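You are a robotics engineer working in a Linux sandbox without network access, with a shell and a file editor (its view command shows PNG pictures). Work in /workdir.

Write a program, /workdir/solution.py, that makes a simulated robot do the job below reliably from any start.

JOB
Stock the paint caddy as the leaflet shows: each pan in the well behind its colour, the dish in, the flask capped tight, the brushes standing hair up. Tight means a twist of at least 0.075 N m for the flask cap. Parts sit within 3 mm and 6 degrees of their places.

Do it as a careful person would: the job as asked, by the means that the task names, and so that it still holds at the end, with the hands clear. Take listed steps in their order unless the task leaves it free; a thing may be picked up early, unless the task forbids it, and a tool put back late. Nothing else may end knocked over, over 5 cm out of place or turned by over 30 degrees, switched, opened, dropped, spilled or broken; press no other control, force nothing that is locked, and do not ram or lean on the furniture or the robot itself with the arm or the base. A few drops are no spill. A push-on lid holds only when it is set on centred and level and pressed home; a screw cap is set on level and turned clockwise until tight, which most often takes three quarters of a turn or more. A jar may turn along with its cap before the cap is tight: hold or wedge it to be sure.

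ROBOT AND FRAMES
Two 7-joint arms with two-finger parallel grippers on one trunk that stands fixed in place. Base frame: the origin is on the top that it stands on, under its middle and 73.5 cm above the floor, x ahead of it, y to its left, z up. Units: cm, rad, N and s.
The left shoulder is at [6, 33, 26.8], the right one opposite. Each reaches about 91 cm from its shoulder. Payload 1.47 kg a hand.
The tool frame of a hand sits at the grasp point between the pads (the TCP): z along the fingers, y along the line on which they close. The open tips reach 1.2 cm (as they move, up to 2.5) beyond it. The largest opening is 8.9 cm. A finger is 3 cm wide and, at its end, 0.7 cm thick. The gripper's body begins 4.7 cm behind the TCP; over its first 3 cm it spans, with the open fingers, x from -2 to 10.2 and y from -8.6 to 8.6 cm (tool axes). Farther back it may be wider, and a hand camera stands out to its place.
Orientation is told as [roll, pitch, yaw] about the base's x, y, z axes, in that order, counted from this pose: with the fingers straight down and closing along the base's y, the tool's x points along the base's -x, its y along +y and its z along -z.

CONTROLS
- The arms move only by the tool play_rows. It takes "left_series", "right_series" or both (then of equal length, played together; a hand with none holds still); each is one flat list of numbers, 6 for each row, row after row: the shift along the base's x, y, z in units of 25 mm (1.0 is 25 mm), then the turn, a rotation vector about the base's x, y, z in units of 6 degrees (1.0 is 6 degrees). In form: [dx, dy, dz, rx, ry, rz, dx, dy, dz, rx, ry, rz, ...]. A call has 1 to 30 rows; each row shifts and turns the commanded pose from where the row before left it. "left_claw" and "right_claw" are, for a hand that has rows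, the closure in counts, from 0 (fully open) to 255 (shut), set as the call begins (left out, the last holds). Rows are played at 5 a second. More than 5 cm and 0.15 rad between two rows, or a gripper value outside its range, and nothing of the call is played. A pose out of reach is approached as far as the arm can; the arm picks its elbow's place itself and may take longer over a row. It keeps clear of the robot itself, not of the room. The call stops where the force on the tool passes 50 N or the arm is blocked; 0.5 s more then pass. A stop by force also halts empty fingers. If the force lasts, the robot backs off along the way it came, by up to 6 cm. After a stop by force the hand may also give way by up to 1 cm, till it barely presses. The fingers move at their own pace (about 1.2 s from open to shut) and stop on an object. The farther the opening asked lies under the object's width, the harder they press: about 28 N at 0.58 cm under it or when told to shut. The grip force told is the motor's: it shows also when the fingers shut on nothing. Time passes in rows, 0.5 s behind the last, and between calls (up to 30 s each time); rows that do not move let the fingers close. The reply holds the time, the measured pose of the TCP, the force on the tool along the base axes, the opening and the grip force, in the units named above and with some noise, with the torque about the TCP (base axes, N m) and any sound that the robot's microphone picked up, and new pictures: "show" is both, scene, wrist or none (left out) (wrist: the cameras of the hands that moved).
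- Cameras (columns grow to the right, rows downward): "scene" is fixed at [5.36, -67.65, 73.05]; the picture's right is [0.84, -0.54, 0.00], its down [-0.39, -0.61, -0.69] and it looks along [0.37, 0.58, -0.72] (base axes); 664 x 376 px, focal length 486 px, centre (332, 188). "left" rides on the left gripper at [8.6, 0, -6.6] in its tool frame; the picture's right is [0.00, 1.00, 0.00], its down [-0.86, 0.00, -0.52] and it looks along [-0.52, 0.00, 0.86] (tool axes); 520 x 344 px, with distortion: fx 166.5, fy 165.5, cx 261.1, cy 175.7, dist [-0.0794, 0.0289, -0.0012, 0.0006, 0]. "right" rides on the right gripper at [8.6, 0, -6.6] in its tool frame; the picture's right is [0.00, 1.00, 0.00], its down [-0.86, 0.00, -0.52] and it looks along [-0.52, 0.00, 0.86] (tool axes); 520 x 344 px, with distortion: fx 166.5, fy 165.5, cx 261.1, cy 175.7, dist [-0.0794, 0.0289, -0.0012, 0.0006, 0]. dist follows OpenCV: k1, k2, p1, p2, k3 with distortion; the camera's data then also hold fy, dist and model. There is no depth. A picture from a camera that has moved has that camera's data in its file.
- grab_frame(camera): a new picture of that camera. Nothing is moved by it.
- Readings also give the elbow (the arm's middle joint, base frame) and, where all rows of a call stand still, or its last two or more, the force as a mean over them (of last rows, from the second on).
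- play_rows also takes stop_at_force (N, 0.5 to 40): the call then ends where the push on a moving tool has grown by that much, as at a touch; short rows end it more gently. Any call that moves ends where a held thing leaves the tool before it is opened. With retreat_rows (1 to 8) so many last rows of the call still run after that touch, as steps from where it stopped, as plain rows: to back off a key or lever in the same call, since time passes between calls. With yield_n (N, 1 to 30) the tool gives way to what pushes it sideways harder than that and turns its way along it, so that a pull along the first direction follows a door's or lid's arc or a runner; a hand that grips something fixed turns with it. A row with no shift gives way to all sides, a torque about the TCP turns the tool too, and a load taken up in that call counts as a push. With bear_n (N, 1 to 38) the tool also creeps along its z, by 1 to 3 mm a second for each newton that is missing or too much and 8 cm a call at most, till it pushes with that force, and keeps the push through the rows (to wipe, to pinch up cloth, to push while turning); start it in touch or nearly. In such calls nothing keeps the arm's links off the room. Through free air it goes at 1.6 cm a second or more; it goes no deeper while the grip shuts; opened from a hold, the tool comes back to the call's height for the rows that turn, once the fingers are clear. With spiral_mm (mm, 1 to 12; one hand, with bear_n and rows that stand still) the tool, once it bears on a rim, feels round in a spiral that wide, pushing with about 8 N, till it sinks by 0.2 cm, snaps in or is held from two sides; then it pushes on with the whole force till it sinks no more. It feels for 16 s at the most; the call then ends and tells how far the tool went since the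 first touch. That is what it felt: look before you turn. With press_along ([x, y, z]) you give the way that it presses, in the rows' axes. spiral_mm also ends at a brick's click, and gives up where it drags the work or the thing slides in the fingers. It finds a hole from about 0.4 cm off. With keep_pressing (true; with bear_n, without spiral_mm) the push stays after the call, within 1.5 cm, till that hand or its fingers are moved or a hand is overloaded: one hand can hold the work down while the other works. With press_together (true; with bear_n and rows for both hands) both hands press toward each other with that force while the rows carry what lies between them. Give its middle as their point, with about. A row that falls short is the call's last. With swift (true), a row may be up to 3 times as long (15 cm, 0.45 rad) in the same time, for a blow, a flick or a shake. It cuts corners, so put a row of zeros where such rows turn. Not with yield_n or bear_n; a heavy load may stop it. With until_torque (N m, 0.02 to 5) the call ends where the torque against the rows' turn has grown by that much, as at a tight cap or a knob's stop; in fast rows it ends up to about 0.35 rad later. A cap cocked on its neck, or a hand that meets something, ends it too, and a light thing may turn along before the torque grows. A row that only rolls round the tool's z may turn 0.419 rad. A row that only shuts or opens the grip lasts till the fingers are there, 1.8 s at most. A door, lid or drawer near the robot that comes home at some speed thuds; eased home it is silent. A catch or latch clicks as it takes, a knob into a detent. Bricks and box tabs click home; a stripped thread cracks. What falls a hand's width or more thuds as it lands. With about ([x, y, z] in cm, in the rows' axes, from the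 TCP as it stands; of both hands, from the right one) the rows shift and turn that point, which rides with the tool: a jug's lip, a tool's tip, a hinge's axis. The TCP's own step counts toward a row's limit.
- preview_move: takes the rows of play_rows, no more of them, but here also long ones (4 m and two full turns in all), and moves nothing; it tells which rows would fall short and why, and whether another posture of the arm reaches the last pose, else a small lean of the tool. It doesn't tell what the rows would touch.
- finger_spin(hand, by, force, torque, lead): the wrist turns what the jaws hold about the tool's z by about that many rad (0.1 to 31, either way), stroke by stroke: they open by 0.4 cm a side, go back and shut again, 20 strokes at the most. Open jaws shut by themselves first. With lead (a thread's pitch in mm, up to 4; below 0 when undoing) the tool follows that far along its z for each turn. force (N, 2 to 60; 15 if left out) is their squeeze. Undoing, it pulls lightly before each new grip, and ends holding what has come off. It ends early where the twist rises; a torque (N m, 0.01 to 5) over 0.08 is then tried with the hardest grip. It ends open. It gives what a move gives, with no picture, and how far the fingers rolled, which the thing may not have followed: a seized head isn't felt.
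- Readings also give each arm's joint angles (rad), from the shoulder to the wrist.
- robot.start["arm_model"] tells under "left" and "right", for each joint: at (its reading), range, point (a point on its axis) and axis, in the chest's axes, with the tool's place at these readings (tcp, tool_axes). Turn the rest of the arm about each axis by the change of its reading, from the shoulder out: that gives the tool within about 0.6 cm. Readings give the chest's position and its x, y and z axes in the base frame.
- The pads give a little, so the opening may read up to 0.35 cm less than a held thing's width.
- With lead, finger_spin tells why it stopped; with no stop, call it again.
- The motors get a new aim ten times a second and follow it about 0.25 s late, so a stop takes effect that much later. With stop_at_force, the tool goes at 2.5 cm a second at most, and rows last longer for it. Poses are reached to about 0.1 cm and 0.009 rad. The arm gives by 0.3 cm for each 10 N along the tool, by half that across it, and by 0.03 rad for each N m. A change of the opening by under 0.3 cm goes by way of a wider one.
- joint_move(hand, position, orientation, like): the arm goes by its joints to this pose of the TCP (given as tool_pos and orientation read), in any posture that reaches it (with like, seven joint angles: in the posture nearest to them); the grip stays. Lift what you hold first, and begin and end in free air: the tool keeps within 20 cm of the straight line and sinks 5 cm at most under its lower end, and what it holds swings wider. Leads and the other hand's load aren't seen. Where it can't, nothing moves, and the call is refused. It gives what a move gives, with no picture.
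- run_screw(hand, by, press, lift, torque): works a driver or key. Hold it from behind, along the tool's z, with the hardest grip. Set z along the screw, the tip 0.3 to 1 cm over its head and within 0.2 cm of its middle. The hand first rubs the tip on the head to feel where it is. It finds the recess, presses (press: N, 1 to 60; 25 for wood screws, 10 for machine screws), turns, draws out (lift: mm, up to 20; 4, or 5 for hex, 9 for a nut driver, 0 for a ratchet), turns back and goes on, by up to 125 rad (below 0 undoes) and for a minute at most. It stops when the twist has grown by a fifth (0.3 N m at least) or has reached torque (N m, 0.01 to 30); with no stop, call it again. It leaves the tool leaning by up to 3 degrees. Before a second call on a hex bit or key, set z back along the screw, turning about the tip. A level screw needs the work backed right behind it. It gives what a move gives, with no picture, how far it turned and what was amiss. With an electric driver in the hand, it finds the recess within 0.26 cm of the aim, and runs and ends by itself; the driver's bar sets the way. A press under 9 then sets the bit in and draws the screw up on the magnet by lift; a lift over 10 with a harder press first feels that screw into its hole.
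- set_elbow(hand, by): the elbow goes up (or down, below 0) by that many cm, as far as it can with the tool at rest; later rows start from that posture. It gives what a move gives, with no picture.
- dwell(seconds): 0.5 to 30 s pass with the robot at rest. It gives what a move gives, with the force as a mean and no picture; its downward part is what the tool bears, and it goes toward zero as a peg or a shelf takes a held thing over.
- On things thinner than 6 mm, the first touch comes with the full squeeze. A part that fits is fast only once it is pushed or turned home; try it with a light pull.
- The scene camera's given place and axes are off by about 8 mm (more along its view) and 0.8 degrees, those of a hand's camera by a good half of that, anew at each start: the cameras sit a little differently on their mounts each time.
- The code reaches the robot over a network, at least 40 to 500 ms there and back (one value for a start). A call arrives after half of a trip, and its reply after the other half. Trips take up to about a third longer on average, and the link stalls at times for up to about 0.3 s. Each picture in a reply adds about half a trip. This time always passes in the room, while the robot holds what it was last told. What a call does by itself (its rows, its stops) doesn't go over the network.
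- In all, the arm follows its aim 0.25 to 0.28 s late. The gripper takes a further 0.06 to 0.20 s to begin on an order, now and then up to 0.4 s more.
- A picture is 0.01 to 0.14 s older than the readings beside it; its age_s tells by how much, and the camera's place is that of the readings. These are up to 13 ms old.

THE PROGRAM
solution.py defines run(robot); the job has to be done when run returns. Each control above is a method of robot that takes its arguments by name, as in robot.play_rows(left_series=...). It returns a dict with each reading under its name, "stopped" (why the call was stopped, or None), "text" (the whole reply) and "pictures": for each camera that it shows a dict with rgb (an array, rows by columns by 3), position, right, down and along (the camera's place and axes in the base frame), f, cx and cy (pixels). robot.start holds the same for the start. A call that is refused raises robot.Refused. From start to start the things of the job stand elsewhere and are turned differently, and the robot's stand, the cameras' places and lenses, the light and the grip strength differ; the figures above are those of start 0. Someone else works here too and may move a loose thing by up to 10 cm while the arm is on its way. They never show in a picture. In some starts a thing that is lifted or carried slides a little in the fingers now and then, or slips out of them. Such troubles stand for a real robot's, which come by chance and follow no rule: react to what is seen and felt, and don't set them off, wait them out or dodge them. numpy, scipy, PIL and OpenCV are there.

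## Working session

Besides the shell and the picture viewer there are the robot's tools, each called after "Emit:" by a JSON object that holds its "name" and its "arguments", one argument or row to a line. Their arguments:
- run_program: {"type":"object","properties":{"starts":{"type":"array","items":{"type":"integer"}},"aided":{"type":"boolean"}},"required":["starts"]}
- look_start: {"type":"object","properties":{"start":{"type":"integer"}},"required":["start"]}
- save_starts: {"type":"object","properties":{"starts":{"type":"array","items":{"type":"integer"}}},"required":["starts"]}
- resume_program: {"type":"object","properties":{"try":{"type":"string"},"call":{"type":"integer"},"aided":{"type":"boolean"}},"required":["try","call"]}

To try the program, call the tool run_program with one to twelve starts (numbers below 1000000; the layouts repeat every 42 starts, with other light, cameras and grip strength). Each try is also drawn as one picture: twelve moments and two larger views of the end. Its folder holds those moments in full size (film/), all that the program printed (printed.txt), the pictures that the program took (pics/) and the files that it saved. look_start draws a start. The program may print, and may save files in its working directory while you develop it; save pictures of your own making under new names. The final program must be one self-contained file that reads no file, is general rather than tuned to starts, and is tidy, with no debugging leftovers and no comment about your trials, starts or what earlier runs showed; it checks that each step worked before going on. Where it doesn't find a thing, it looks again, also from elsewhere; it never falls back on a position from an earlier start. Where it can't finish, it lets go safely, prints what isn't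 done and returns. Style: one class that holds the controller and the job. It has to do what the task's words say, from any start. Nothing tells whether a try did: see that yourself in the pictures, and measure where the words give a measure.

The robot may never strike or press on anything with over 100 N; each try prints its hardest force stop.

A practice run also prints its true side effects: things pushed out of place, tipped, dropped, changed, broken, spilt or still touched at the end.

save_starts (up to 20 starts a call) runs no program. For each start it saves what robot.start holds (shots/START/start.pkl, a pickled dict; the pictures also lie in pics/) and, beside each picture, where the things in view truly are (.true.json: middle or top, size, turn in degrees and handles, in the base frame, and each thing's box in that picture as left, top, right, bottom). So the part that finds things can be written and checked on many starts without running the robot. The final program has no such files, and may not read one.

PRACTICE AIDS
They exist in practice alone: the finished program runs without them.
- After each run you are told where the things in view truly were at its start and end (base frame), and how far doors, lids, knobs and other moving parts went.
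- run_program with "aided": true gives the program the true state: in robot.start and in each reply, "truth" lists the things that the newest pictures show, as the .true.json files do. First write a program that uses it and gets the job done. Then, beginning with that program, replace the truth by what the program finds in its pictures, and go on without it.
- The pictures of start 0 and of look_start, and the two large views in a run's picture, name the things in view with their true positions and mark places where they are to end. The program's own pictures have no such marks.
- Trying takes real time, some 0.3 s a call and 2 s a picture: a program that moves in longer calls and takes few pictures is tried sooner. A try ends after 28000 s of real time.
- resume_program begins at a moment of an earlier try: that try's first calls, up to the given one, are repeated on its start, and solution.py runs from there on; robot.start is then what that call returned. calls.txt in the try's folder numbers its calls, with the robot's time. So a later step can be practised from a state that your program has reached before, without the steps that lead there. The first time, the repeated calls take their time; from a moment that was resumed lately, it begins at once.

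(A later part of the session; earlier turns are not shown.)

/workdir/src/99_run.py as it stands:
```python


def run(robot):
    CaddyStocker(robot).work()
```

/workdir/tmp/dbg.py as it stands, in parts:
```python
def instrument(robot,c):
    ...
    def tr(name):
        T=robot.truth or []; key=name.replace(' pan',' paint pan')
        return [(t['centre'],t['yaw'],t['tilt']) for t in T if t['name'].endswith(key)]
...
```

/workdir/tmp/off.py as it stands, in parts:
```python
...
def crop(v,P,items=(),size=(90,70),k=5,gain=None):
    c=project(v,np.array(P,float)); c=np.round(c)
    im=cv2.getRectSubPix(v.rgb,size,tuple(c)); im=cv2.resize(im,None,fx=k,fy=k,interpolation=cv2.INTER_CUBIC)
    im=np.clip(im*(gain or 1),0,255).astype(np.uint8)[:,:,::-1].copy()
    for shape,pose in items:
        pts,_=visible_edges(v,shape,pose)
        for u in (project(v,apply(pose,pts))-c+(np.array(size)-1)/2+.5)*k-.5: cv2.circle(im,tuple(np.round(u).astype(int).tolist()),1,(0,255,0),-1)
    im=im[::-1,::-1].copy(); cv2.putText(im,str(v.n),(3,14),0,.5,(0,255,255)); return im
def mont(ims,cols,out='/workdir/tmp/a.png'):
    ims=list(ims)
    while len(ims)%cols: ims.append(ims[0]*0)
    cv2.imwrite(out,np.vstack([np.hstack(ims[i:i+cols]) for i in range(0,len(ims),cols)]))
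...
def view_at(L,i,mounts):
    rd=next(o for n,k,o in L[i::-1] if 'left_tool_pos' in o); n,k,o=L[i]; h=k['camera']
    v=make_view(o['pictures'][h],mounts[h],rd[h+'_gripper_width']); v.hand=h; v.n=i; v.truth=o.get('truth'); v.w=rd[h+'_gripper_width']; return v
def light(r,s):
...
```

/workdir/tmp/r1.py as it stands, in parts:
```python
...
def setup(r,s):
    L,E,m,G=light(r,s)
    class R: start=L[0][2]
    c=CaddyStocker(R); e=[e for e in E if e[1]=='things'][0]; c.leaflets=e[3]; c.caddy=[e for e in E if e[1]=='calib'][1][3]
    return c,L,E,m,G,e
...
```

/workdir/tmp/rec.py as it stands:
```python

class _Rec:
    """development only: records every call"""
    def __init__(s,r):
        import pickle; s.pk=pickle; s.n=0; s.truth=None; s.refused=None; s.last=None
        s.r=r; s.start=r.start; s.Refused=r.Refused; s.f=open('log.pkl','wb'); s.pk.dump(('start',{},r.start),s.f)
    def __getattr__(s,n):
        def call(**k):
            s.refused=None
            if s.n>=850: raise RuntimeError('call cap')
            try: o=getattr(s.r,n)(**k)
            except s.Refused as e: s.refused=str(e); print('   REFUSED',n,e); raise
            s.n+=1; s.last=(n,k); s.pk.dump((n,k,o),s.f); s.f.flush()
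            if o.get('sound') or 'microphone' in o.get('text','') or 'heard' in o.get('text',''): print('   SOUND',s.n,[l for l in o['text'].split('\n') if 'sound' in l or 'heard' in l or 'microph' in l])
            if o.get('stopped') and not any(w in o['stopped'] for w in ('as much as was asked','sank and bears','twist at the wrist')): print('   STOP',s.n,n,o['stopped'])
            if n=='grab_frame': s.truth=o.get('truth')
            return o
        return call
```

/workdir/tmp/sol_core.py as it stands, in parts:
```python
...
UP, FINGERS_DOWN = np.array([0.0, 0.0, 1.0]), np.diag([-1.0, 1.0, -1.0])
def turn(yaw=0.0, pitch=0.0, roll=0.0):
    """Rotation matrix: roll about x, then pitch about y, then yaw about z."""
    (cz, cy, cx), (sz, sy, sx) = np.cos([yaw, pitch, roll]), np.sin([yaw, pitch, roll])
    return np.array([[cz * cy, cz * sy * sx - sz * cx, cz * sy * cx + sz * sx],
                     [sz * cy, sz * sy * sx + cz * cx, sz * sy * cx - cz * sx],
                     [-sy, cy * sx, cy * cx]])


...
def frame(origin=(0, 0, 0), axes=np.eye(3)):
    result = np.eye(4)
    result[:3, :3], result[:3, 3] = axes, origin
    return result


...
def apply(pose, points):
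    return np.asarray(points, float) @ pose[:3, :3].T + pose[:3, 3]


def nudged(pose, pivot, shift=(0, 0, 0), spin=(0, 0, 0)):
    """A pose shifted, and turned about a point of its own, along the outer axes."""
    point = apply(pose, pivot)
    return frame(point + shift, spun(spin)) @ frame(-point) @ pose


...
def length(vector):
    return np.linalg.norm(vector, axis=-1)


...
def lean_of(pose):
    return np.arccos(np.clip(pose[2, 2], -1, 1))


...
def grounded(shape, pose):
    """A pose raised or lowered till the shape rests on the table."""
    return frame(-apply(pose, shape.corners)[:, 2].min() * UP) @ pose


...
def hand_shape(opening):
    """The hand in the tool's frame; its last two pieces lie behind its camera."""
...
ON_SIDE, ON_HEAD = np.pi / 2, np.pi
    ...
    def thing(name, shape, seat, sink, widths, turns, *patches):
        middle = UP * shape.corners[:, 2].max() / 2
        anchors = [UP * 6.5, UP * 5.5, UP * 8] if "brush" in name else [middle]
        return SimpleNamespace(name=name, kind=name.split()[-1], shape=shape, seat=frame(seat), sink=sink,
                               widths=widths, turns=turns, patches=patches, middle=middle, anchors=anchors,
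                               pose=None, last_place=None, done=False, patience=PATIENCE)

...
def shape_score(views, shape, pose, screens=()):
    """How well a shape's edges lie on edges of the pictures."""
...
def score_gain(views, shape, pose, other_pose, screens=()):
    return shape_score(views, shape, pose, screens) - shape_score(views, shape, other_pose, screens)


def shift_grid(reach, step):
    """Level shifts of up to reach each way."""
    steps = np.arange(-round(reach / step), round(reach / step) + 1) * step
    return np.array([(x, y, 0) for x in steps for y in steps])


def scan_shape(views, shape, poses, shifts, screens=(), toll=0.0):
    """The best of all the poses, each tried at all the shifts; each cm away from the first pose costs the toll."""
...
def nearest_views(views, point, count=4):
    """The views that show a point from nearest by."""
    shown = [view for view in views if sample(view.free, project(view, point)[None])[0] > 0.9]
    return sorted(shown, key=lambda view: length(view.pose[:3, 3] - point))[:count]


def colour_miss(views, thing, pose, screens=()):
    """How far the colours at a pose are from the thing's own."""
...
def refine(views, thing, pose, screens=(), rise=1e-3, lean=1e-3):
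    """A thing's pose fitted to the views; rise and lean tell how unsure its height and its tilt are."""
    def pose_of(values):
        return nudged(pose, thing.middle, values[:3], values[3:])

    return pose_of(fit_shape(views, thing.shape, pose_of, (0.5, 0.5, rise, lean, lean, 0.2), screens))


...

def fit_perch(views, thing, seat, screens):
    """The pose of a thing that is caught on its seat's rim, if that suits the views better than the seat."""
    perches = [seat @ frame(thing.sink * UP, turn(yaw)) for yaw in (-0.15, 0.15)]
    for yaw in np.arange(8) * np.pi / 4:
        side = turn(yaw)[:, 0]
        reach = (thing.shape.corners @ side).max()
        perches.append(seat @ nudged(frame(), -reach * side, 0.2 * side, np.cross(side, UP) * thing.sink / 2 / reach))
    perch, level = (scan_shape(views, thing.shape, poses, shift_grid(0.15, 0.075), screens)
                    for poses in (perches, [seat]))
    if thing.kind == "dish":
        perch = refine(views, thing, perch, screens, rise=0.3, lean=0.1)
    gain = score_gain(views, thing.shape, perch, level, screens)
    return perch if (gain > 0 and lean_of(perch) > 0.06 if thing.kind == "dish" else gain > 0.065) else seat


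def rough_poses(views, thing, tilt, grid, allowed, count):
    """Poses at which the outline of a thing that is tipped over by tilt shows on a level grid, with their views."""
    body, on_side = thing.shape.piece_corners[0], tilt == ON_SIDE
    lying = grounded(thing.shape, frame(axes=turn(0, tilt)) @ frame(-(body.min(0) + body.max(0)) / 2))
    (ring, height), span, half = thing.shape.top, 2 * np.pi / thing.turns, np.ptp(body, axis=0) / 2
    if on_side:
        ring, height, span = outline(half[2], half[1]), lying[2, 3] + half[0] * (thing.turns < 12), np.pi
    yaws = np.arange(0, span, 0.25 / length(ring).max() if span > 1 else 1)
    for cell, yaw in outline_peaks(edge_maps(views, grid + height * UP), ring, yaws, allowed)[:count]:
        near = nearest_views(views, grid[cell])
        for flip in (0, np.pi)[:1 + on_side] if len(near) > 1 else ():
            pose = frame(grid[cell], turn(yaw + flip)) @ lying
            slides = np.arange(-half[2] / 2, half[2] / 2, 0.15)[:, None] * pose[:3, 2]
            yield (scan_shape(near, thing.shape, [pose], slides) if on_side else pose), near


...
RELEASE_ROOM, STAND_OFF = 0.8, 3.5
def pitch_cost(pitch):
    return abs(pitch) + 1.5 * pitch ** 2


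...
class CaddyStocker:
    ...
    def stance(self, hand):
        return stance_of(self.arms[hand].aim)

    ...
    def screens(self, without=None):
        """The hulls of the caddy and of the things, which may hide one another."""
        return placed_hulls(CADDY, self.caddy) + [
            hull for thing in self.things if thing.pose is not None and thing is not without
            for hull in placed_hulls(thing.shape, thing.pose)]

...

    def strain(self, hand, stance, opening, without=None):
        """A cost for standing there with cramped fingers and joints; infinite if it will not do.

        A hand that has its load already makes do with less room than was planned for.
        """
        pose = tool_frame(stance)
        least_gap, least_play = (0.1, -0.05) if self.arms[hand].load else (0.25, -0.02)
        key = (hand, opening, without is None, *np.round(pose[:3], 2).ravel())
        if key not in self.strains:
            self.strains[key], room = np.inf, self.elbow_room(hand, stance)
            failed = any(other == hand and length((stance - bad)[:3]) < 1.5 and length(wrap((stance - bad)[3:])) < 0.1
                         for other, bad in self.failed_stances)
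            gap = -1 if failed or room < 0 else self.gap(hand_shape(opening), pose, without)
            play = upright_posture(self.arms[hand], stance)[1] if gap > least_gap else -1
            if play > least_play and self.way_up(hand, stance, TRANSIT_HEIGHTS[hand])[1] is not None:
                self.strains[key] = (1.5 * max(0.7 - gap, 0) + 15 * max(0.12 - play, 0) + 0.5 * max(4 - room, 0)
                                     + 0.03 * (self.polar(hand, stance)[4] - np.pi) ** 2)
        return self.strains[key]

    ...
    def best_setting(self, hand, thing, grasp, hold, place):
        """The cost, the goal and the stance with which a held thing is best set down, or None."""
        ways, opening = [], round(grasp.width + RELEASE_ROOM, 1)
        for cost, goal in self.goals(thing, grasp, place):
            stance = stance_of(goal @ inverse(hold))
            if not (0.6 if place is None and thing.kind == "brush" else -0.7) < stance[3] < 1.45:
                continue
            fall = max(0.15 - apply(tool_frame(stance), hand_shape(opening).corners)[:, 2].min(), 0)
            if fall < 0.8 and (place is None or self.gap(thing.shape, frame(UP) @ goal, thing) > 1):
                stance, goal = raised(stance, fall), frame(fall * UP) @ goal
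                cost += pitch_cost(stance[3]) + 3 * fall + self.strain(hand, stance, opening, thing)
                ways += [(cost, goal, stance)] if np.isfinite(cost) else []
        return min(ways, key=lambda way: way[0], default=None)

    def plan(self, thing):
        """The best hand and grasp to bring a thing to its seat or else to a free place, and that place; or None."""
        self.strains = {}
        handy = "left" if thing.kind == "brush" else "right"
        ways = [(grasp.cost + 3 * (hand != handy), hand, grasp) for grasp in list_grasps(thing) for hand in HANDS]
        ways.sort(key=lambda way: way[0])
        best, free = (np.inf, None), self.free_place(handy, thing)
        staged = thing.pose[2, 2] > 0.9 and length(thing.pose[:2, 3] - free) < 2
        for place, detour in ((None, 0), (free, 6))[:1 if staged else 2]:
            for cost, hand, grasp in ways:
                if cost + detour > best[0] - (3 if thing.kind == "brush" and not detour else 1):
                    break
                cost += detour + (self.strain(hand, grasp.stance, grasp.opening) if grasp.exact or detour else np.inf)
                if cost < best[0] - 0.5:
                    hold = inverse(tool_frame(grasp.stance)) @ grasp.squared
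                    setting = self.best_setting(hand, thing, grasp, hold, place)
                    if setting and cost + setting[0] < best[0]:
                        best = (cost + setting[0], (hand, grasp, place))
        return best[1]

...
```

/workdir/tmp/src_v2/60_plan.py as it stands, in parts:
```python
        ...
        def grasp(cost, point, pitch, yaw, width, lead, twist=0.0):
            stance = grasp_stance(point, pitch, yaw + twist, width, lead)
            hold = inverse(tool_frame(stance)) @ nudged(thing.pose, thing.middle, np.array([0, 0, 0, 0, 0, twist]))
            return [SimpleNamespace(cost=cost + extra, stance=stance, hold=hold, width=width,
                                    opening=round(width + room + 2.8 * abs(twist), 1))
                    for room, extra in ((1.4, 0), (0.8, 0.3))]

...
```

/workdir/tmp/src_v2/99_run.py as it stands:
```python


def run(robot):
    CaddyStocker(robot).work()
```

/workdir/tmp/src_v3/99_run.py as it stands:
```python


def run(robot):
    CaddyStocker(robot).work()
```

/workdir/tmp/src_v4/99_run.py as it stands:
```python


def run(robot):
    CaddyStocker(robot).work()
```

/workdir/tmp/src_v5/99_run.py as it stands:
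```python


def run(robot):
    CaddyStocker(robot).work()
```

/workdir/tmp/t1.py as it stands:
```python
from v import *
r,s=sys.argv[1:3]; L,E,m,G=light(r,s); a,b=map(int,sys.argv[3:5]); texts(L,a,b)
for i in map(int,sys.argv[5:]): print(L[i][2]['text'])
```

```bash
cd /workdir/tmp && python3 t1.py 020 112 299 322 | cut -c1-260; cat > t3.py <<'EOF'
from r1 import *
r,s=sys.argv[1:3]; name=sys.argv[3]; L,E,m,G=light(r,s); out=[]
for g in G:
    for t in L[g][2].get('truth') or []:
        if name in t['name'] and (not out or out[-1][1:]!=(t['centre'],t['yaw'],t['tilt'])): out.append((g,t['centre'],t['yaw'],t['tilt']))
print(out)
P=np.array(out[-1][1]); mont([crop(view_at(L,int(i),m),P,size=(150,120),k=3) for i in sys.argv[4:]],4)
print([g for g in G if g>440])
EOF
python3 t3.py 020 112 beige 302 308 315 322 335 341 457 460
```

```text
299 play_rows {'right_series': 4} 579.0 [48.08, -25.5, 10.97] F [-0.2, 0.5, -0.4] M [-0.01, -0.04, 0.02] w 3.19 27.3 None 
300 joint_move {'hand': 'right', 'position': [24.803962979718463, 3.8445729128466724, 11.0], 'orientation': [0.0, 0.001499265537983715, -1.5215795517424198], 'like': [1.0987532456118534, -0.0020264900808427133, 0.0, 2.416527923170372, 0.0011275812857005456, 0.
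301 play_rows {'right_series': 2, 'stop_at_force': 10} 584.3 [24.84, 3.82, 7.42] F [-1.3, -0.2, -0.5] M [0.03, 0.0, 0.0] w 3.19 27.7 None 
302 grab_frame {'camera': 'right'}
303 play_rows {'right_series': [-0.0041807473050312184, 0.010545879678618775, -0.43936749002129466, -0.025026031687402635, 0.00259649389551786, 0.007666605868553746], 'stop_at_force': 10} 586.2 [24.86, 3.84, 6.36] F [0.2, -0.5, 0.1] M [-0.02, -0.01, 0.0] w 3.1
304 play_rows {'right_series': 8, 'stop_at_force': 3} 587.6 [24.85, 3.83, 6.08] F [0.4, 0.3, 0.4] M [-0.01, 0.03, -0.02] w 3.19 28.0 stopped in row 3 (right hand): the force on the tool changed by as much as was asked; the commanded pose now lies on the row's 
305 play_rows {'right_series': 4, 'bear_n': 8, 'press_along': [0, 0, -1]} 589.3 [24.85, 4.01, 5.95] F [-2.1, 0.6, 7.0] M [-0.15, 0.06, -0.02] w 3.19 28.2 None 
306 play_rows {'right_series': [0.0, 0.0, 0.5956189031604577, 0.001786374243861553, -0.038155315165915665, 3.0558075512825704e-10]} 591.1 [24.8, 3.94, 7.05] F [-0.9, 0.0, -0.1] M [0.01, 0.01, 0.02] w 3.19 27.8 None 
307 play_rows {'right_series': [-0.009712593795123325, -0.04359078821044697, 0.036918180926842584, 0.02208426013696854, -0.022836402220072313, 0.026248817470561136]} 592.3 [24.78, 3.75, 7.15] F [0.5, -0.4, 0.1] M [-0.04, -0.02, -0.02] w 3.19 28.2 None 
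308 grab_frame {'camera': 'right'}
309 play_rows {'right_series': [0.011170034138314123, 0.010727029488394102, -0.3736391770567046, -0.03384212537749797, 0.00463928278996889, -0.021857254059428708], 'stop_at_force': 10} 594.4 [24.8, 3.81, 6.16] F [-1.0, 0.0, 0.6] M [0.02, 0.0, -0.03] w 3.19 27.
310 play_rows {'right_series': 8, 'stop_at_force': 3} 595.8 [24.8, 3.79, 6.06] F [-0.1, 0.2, 0.5] M [0.01, 0.0, 0.0] w 3.19 27.6 stopped in row 3 (right hand): the force on the tool changed by as much as was asked; the commanded pose now lies on the row's line
311 play_rows {'right_series': 4, 'bear_n': 8, 'press_along': [0, 0, -1]} 597.4 [24.85, 3.9, 5.89] F [-1.7, 0.5, 6.3] M [-0.12, 0.04, -0.03] w 3.19 27.9 None 
312 play_rows {'right_series': 4, 'bear_n': 8, 'press_along': [0, 0, -1], 'spiral_mm': 4} 614.5 [24.41, 3.58, 5.87] F [0.0, 0.1, 6.9] M [-0.13, 0.06, -0.01] w 3.19 28.2 None 
313 play_rows {'right_series': [0.0, 0.0, 0.5867276325070716, 0.004128151574921403, -0.06671748318995231, 4.189912872013107e-18]} 615.8 [24.21, 3.36, 6.95] F [-0.3, -0.1, 0.2] M [-0.03, 0.03, 0.02] w 3.19 28.5 None 
314 play_rows {'right_series': [0.20469497160823522, 0.15366650401476215, 0.0788154283611405, -0.02086294521731366, 0.022752285265866173, -0.11429874828941046]} 616.9 [24.83, 3.79, 7.26] F [0.7, 0.0, -0.6] M [-0.01, 0.0, 0.0] w 3.19 28.1 None 
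315 grab_frame {'camera': 'right'}
316 play_rows {'right_series': [-0.1741771327686706, -0.2531387158102092, -0.40559454616424695, 0.005634462767921099, -0.006054328923651747, 0.117372360180818], 'stop_at_force': 10} 618.9 [24.36, 3.16, 6.28] F [-0.2, 0.7, 0.0] M [-0.02, -0.03, 0.0] w 3.19 28.2
317 play_rows {'right_series': 8, 'stop_at_force': 3} 620.2 [24.35, 3.18, 6.23] F [0.0, -0.5, -0.6] M [-0.04, -0.03, 0.01] w 3.19 27.8 stopped in row 3 (right hand): the force on the tool changed by as much as was asked; the commanded pose now lies on the row'
318 play_rows {'right_series': 4, 'bear_n': 8, 'press_along': [0, 0, -1]} 621.9 [24.41, 3.27, 5.92] F [-1.9, -0.4, 6.0] M [-0.06, -0.01, -0.03] w 3.19 27.7 None 
319 play_rows {'right_series': 4, 'bear_n': 8, 'press_along': [0, 0, -1], 'spiral_mm': 4} 639.0 [24.34, 4.0, 5.3] F [-6.1, -2.0, 8.8] M [0.07, 0.02, -0.21] w 3.19 27.9 None 
320 play_rows {'right_series': 2, 'right_claw': 140} 640.9 [24.34, 3.97, 5.3] F [0.3, 0.7, -0.2] M [0.0, 0.02, -0.02] w 4.0 0.1 None 
321 play_rows {'right_series': 2} 642.1 [24.42, 3.83, 8.55] F [-0.6, 0.0, 0.9] M [-0.02, -0.01, 0.0] w 4.0 0.0 None 
322 grab_frame {'camera': 'right'}
[(5, [16.6, -9.8, 0.7], -96.0, 0), (285, [25.0, 1.6, 5.1], 93.0, 0), (290, [24.9, 1.6, 2.9], 93.0, 0), (315, [25.0, 1.5, 4.5], 94.0, 10), (322, [24.5, 1.6, 3.4], 96.0, 61)]
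[441, 445, 451, 457, 460, 463, 466]
```

View /workdir/tmp/a.png

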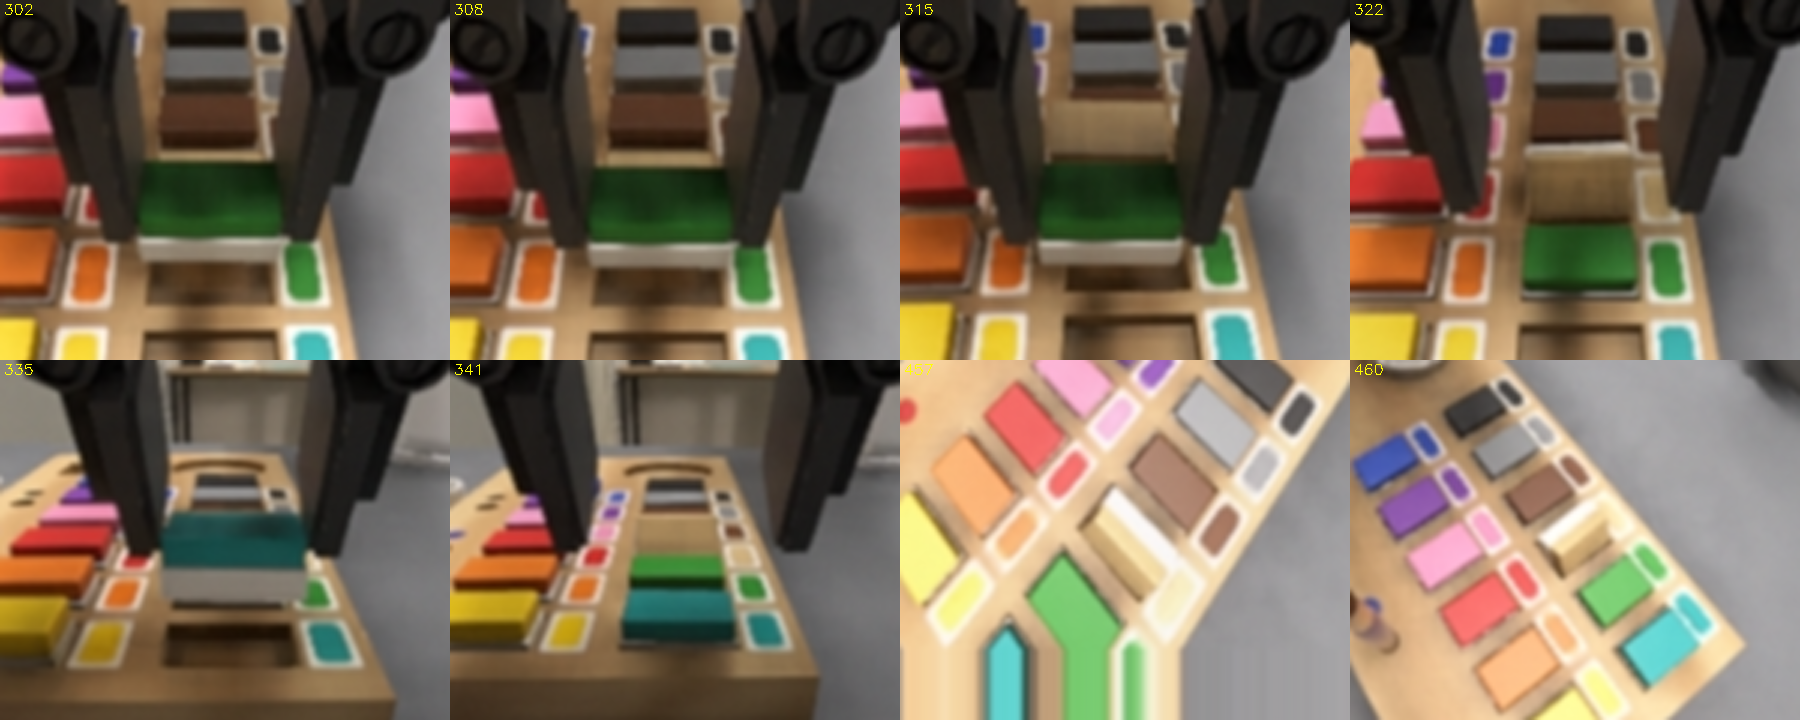

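```bash
cd /workdir && python3 - <<'EOF'
def sub(f,a,b):
    s=open('src/'+f).read(); assert s.count(a)==1,(f,a,s.count(a)); open('src/'+f,'w').write(s.replace(a,b))
s=open('src/30_search.py').read()
a=s.index('def fit_perch'); b=s.index('def rough_poses')
s=s[:a]+'''def fit_perch(views, thing, seat, screens):
    """The pose of a thing that is caught on its seat's rim or tipped over in it, if the views favour that."""
    perches = [frame(thing.sink * UP, turn(yaw)) for yaw in (-0.15, 0.15)]
    for yaw in np.arange(8) * np.pi / 4:
        side = turn(yaw)[:, 0]
        reach = (thing.shape.corners @ side).max()
        perches.append(nudged(frame(), -reach * side, 0.2 * side, np.cross(side, UP) * thing.sink / 2 / reach))
    for tilt in np.outer((-1, 1), np.linspace(0.55, ON_SIDE, 5)).ravel() if thing.kind == "pan" else ():
        perches.append(grounded(thing.shape, frame(axes=turn(0, tilt)) @ frame(-thing.middle)))
    perch, level = (scan_shape(views, thing.shape, poses, shift_grid(0.15, 0.075), screens)
                    for poses in (seat @ np.array(perches), [seat]))
    fitted = refine(views, thing, perch, screens, rise=0.3, lean=0.1)
    if thing.kind == "dish":
        return fitted if lean_of(fitted) > 0.06 and score_gain(views, thing.shape, fitted, level, screens) > 0 else seat
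    return fitted if score_gain(views, thing.shape, perch, level, screens) > 0.065 else seat


'''+s[b:]
open('src/30_search.py','w').write(s)
sub('60_plan.py','''                cost += pitch_cost(stance[3]) + 3 * fall + self.strain(hand, stance, opening, thing)
''','''                cost += pitch_cost(stance[3]) + 3 * fall + self.strain(hand, stance, (shut, opened), thing)
''')
sub('60_plan.py','''        ways, opening = [], round(grasp.width + RELEASE_ROOM, 1)
''','''        ways, (shut, opened) = [], np.round((grasp.width, grasp.width + RELEASE_ROOM), 1)
''')
sub('60_plan.py','hand_shape(opening).corners)[:, 2].min(), 0)','hand_shape(opened).corners)[:, 2].min(), 0)')
sub('60_plan.py','''    def strain(self, hand, stance, opening, without=None):
        """A cost for standing there with cramped fingers and joints; infinite if it will not do.
''','''    def strain(self, hand, stance, openings, without=None):
        """A cost for standing there, at these openings, with cramped fingers and joints; infinite if it will not do.
''')
sub('60_plan.py','key = (hand, opening, without','key = (hand, openings, without')
sub('60_plan.py','''            gap = -1 if failed or room < 0 else self.gap(hand_shape(opening), pose, without)
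''','''            gap = -1 if failed or room < 0 else 3
            for opening in openings:
                gap = min(gap, self.gap(hand_shape(opening), pose, without)) if gap > least_gap else gap
''')
sub('60_plan.py','''                cost += detour + (self.strain(hand, grasp.stance, grasp.opening) if grasp.exact or detour else np.inf)
''','''                if not grasp.exact and place is None:
                    continue
                cost += detour + self.strain(hand, grasp.stance, (grasp.opening,))
''')
EOF
./build.sh tmp/rec.py tmp/dbg.py tmp/main.py; cd tmp; cat > s11.py <<'EOF'
"perch gains, pans"
from r1 import *
import sol_core as S
G_={}
old=S.score_gain
def sg(*a):
    r=old(*a); G_['g']=r; G_['lean']=lean_of(a[2]); return r
S.score_gain=sg
for a in sys.argv[1:]:
    r,s=a.split('_'); c,L,E,m,G,e=setup(r,s); out=[]
    B=[i for i,ev in enumerate(E) if ev[1]=='before'][-1:]
    for i,ev in enumerate(E):
        end=next((x for x in E[i+1:] if x[1]=='state'),None)
        if end is None: break
        c.caddy=end[2]
        if i in B: idx=[g for g in G if ev[0]<g<=end[0]][:4]
        elif ev[1]=='placed' and ev[0]<520: idx=[ev[0]]
        else: continue
        vs=[view_at(L,g,m) for g in idx]; tru={t['name']:t for v in vs for t in v.truth or []}; st={}
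        for t in c.things:
            k=[x for n,x in tru.items() if n.endswith(t.name.replace(' pan',' paint pan'))]
            seat=c.seat(t); st[t.name]=k[0]['tilt'] if k and length(np.array(k[0]['centre'])-apply(seat,t.middle))<.8 else None
            t.pose=seat if st[t.name] is not None or end[4][t.name][1] else None; t.last_place=apply(seat,t.middle)
        for t in c.things:
            if t.kind not in ('pan',) or st[t.name] is None or (len(vs)==1 and t.name!=ev[2]): continue
            near=nearest_views(vs,t.last_place); scr=c.screens(t); p=S.fit_perch(near,t,c.seat(t),scr)
            out.append((len(vs),st[t.name]>3,round(G_['g'],3),round(float(np.degrees(G_['lean']))),round(shape_score(near,t.shape,c.seat(t),scr),2),t.name[:5],ev[0]))
            if st[t.name]>3: print('   fitted',apply(p,t.middle),np.degrees(lean_of(p)),colour_miss(near,t,c.seat(t),scr))
    for k in (1,4): print(s,k,'level',sorted([o[2:] for o in out if o[0]==k and not o[1]])[-3:],'ASLANT',[o[2:] for o in out if o[0]==k and o[1]],flush=True)
    del L
EOF
(timeout 560 python3 s11.py 020_112 019_63 019_43 019_57 019_50 020_87 020_88 > s9a.txt 2>&1 & timeout 560 python3 s11.py 019_54 019_74 020_93 020_104 020_118 020_122 > s9b.txt 2>&1; wait); cat s9a.txt s9b.txt
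```

```text
   fitted [24.433  1.644  2.915] 0.0 0.03841348206212478
112 1 level [(0.007, 10, 0.52, 'red p', 139), (0.015, 10, 0.49, 'yello', 195), (0.043, 18, 0.49, 'brown', 249)] ASLANT []
112 4 level [(0.022, 18, 0.47, 'purpl', 451), (0.023, 11, 0.43, 'yello', 451), (0.028, 10, 0.38, 'brown', 451)] ASLANT [(0.05, 61, 0.27, 'beige', 451)]
63 1 level [(0.038, 18, 0.54, 'brown', 270), (0.039, 18, 0.49, 'orang', 184), (0.058, 10, 0.43, 'grey ', 253)] ASLANT []
63 4 level [(0.018, 11, 0.42, 'yello', 456), (0.027, 11, 0.4, 'green', 456), (0.04, 11, 0.39, 'brown', 456)] ASLANT []
43 1 level [(0.012, 11, 0.47, 'yello', 222), (0.02, 32, 0.49, 'beige', 315), (0.021, 11, 0.49, 'grey ', 266)] ASLANT []
43 4 level [(-0.004, 11, 0.51, 'red p', 564), (-0.002, 10, 0.46, 'purpl', 564), (0.02, 11, 0.35, 'grey ', 564)] ASLANT []
57 1 level [(0.018, 32, 0.54, 'red p', 162), (0.02, 46, 0.45, 'pink ', 144), (0.026, 32, 0.48, 'green', 307)] ASLANT []
57 4 level [(0.015, 11, 0.39, 'green', 481), (0.028, 10, 0.44, 'yello', 481), (0.029, 10, 0.37, 'brown', 481)] ASLANT []
50 1 level [(-0.005, 32, 0.58, 'purpl', 132), (0.013, 18, 0.49, 'yello', 217), (0.02, 18, 0.52, 'orang', 200)] ASLANT []
50 4 level [(0.019, 11, 0.44, 'green', 526), (0.022, 11, 0.45, 'yello', 526), (0.031, 11, 0.42, 'red p', 526)] ASLANT []
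87 1 level [(0.001, 18, 0.51, 'yello', 199), (0.015, 18, 0.53, 'orang', 181), (0.029, 32, 0.55, 'red p', 146)] ASLANT []
87 4 level [(0.025, 11, 0.39, 'green', 429), (0.036, 11, 0.44, 'yello', 429), (0.047, 10, 0.4, 'brown', 429)] ASLANT []
88 1 level [(0.022, 32, 0.48, 'red p', 196), (0.031, 32, 0.52, 'brown', 304), (0.037, 18, 0.44, 'purpl', 131)] ASLANT []
88 4 level [(0.032, 18, 0.49, 'blue ', 487), (0.033, 11, 0.41, 'green', 487), (0.039, 11, 0.39, 'brown', 487)] ASLANT []
54 1 level [(0.012, 18, 0.47, 'red p', 149), (0.015, 10, 0.48, 'yello', 284), (0.024, 18, 0.52, 'brown', 375)] ASLANT []
54 4 level [(0.002, 10, 0.37, 'pink ', 616), (0.006, 10, 0.33, 'orang', 616), (0.008, 18, 0.41, 'teal ', 616)] ASLANT []
74 1 level [(0.007, 18, 0.49, 'yello', 244), (0.01, 18, 0.48, 'purpl', 171), (0.013, 32, 0.51, 'grey ', 296)] ASLANT []
74 4 level [(0.021, 11, 0.3, 'grey ', 497), (0.021, 11, 0.41, 'green', 497), (0.041, 10, 0.37, 'brown', 497)] ASLANT []
93 1 level [(0.006, 18, 0.47, 'red p', 144), (0.007, 10, 0.51, 'purpl', 108), (0.01, 32, 0.5, 'orang', 200)] ASLANT []
93 4 level [(0.025, 10, 0.41, 'beige', 501), (0.037, 10, 0.41, 'brown', 501), (0.038, 11, 0.44, 'green', 501)] ASLANT []
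104 1 level [(0.022, 32, 0.53, 'purpl', 125), (0.057, 18, 0.47, 'green', 287), (0.065, 18, 0.45, 'brown', 252)] ASLANT []
104 4 level [(0.01, 11, 0.46, 'black', 415), (0.024, 11, 0.42, 'green', 415), (0.046, 11, 0.39, 'brown', 415)] ASLANT []
118 1 level [(0.041, 10, 0.41, 'grey ', 261), (0.055, 18, 0.49, 'purpl', 106), (0.064, 18, 0.45, 'brown', 279)] ASLANT []
118 4 level [(0.016, 11, 0.38, 'orang', 453), (0.037, 11, 0.42, 'green', 453), (0.052, 10, 0.4, 'brown', 453)] ASLANT []
122 1 level [(0.043, 10, 0.46, 'grey ', 283), (0.045, 10, 0.49, 'orang', 202), (0.048, 18, 0.48, 'purpl', 106)] ASLANT []
122 4 level [(0.007, 11, 0.44, 'green', 480), (0.026, 11, 0.48, 'black', 480), (0.029, 11, 0.43, 'brown', 480)] ASLANT []
```

```bash
cd /workdir && ls && wc -l src/*.py && cat build.sh && free -m
```

```text
build.sh
pics
runs
shots
solution.py
src
start0
tmp
   14 src/00_head.py
  192 src/10_geom.py
   80 src/12_robot.py
   93 src/15_model.py
  183 src/20_vision.py
   88 src/25_caddy.py
  181 src/30_search.py
   54 src/35_grasp.py
  175 src/40_ctrl.py
  177 src/50_see.py
   92 src/60_plan.py
  178 src/70_handle.py
    4 src/99_run.py
 1511 total
#!/bin/bash
# build.sh [tail files...]  -> solution.py
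cd /workdir
cat src/[0-8]*.py > tmp/sol_core.py
if [ $# -eq 0 ]; then cat tmp/sol_core.py src/99_run.py > solution.py; else cat tmp/sol_core.py "$@" > solution.py; fi
python3 -c "import ast;ast.parse(open('solution.py').read())"
               total        used        free      shared  buff/cache   available
Mem:            3987         427        2719          13        1106        3559
Swap:              0           0           0
```

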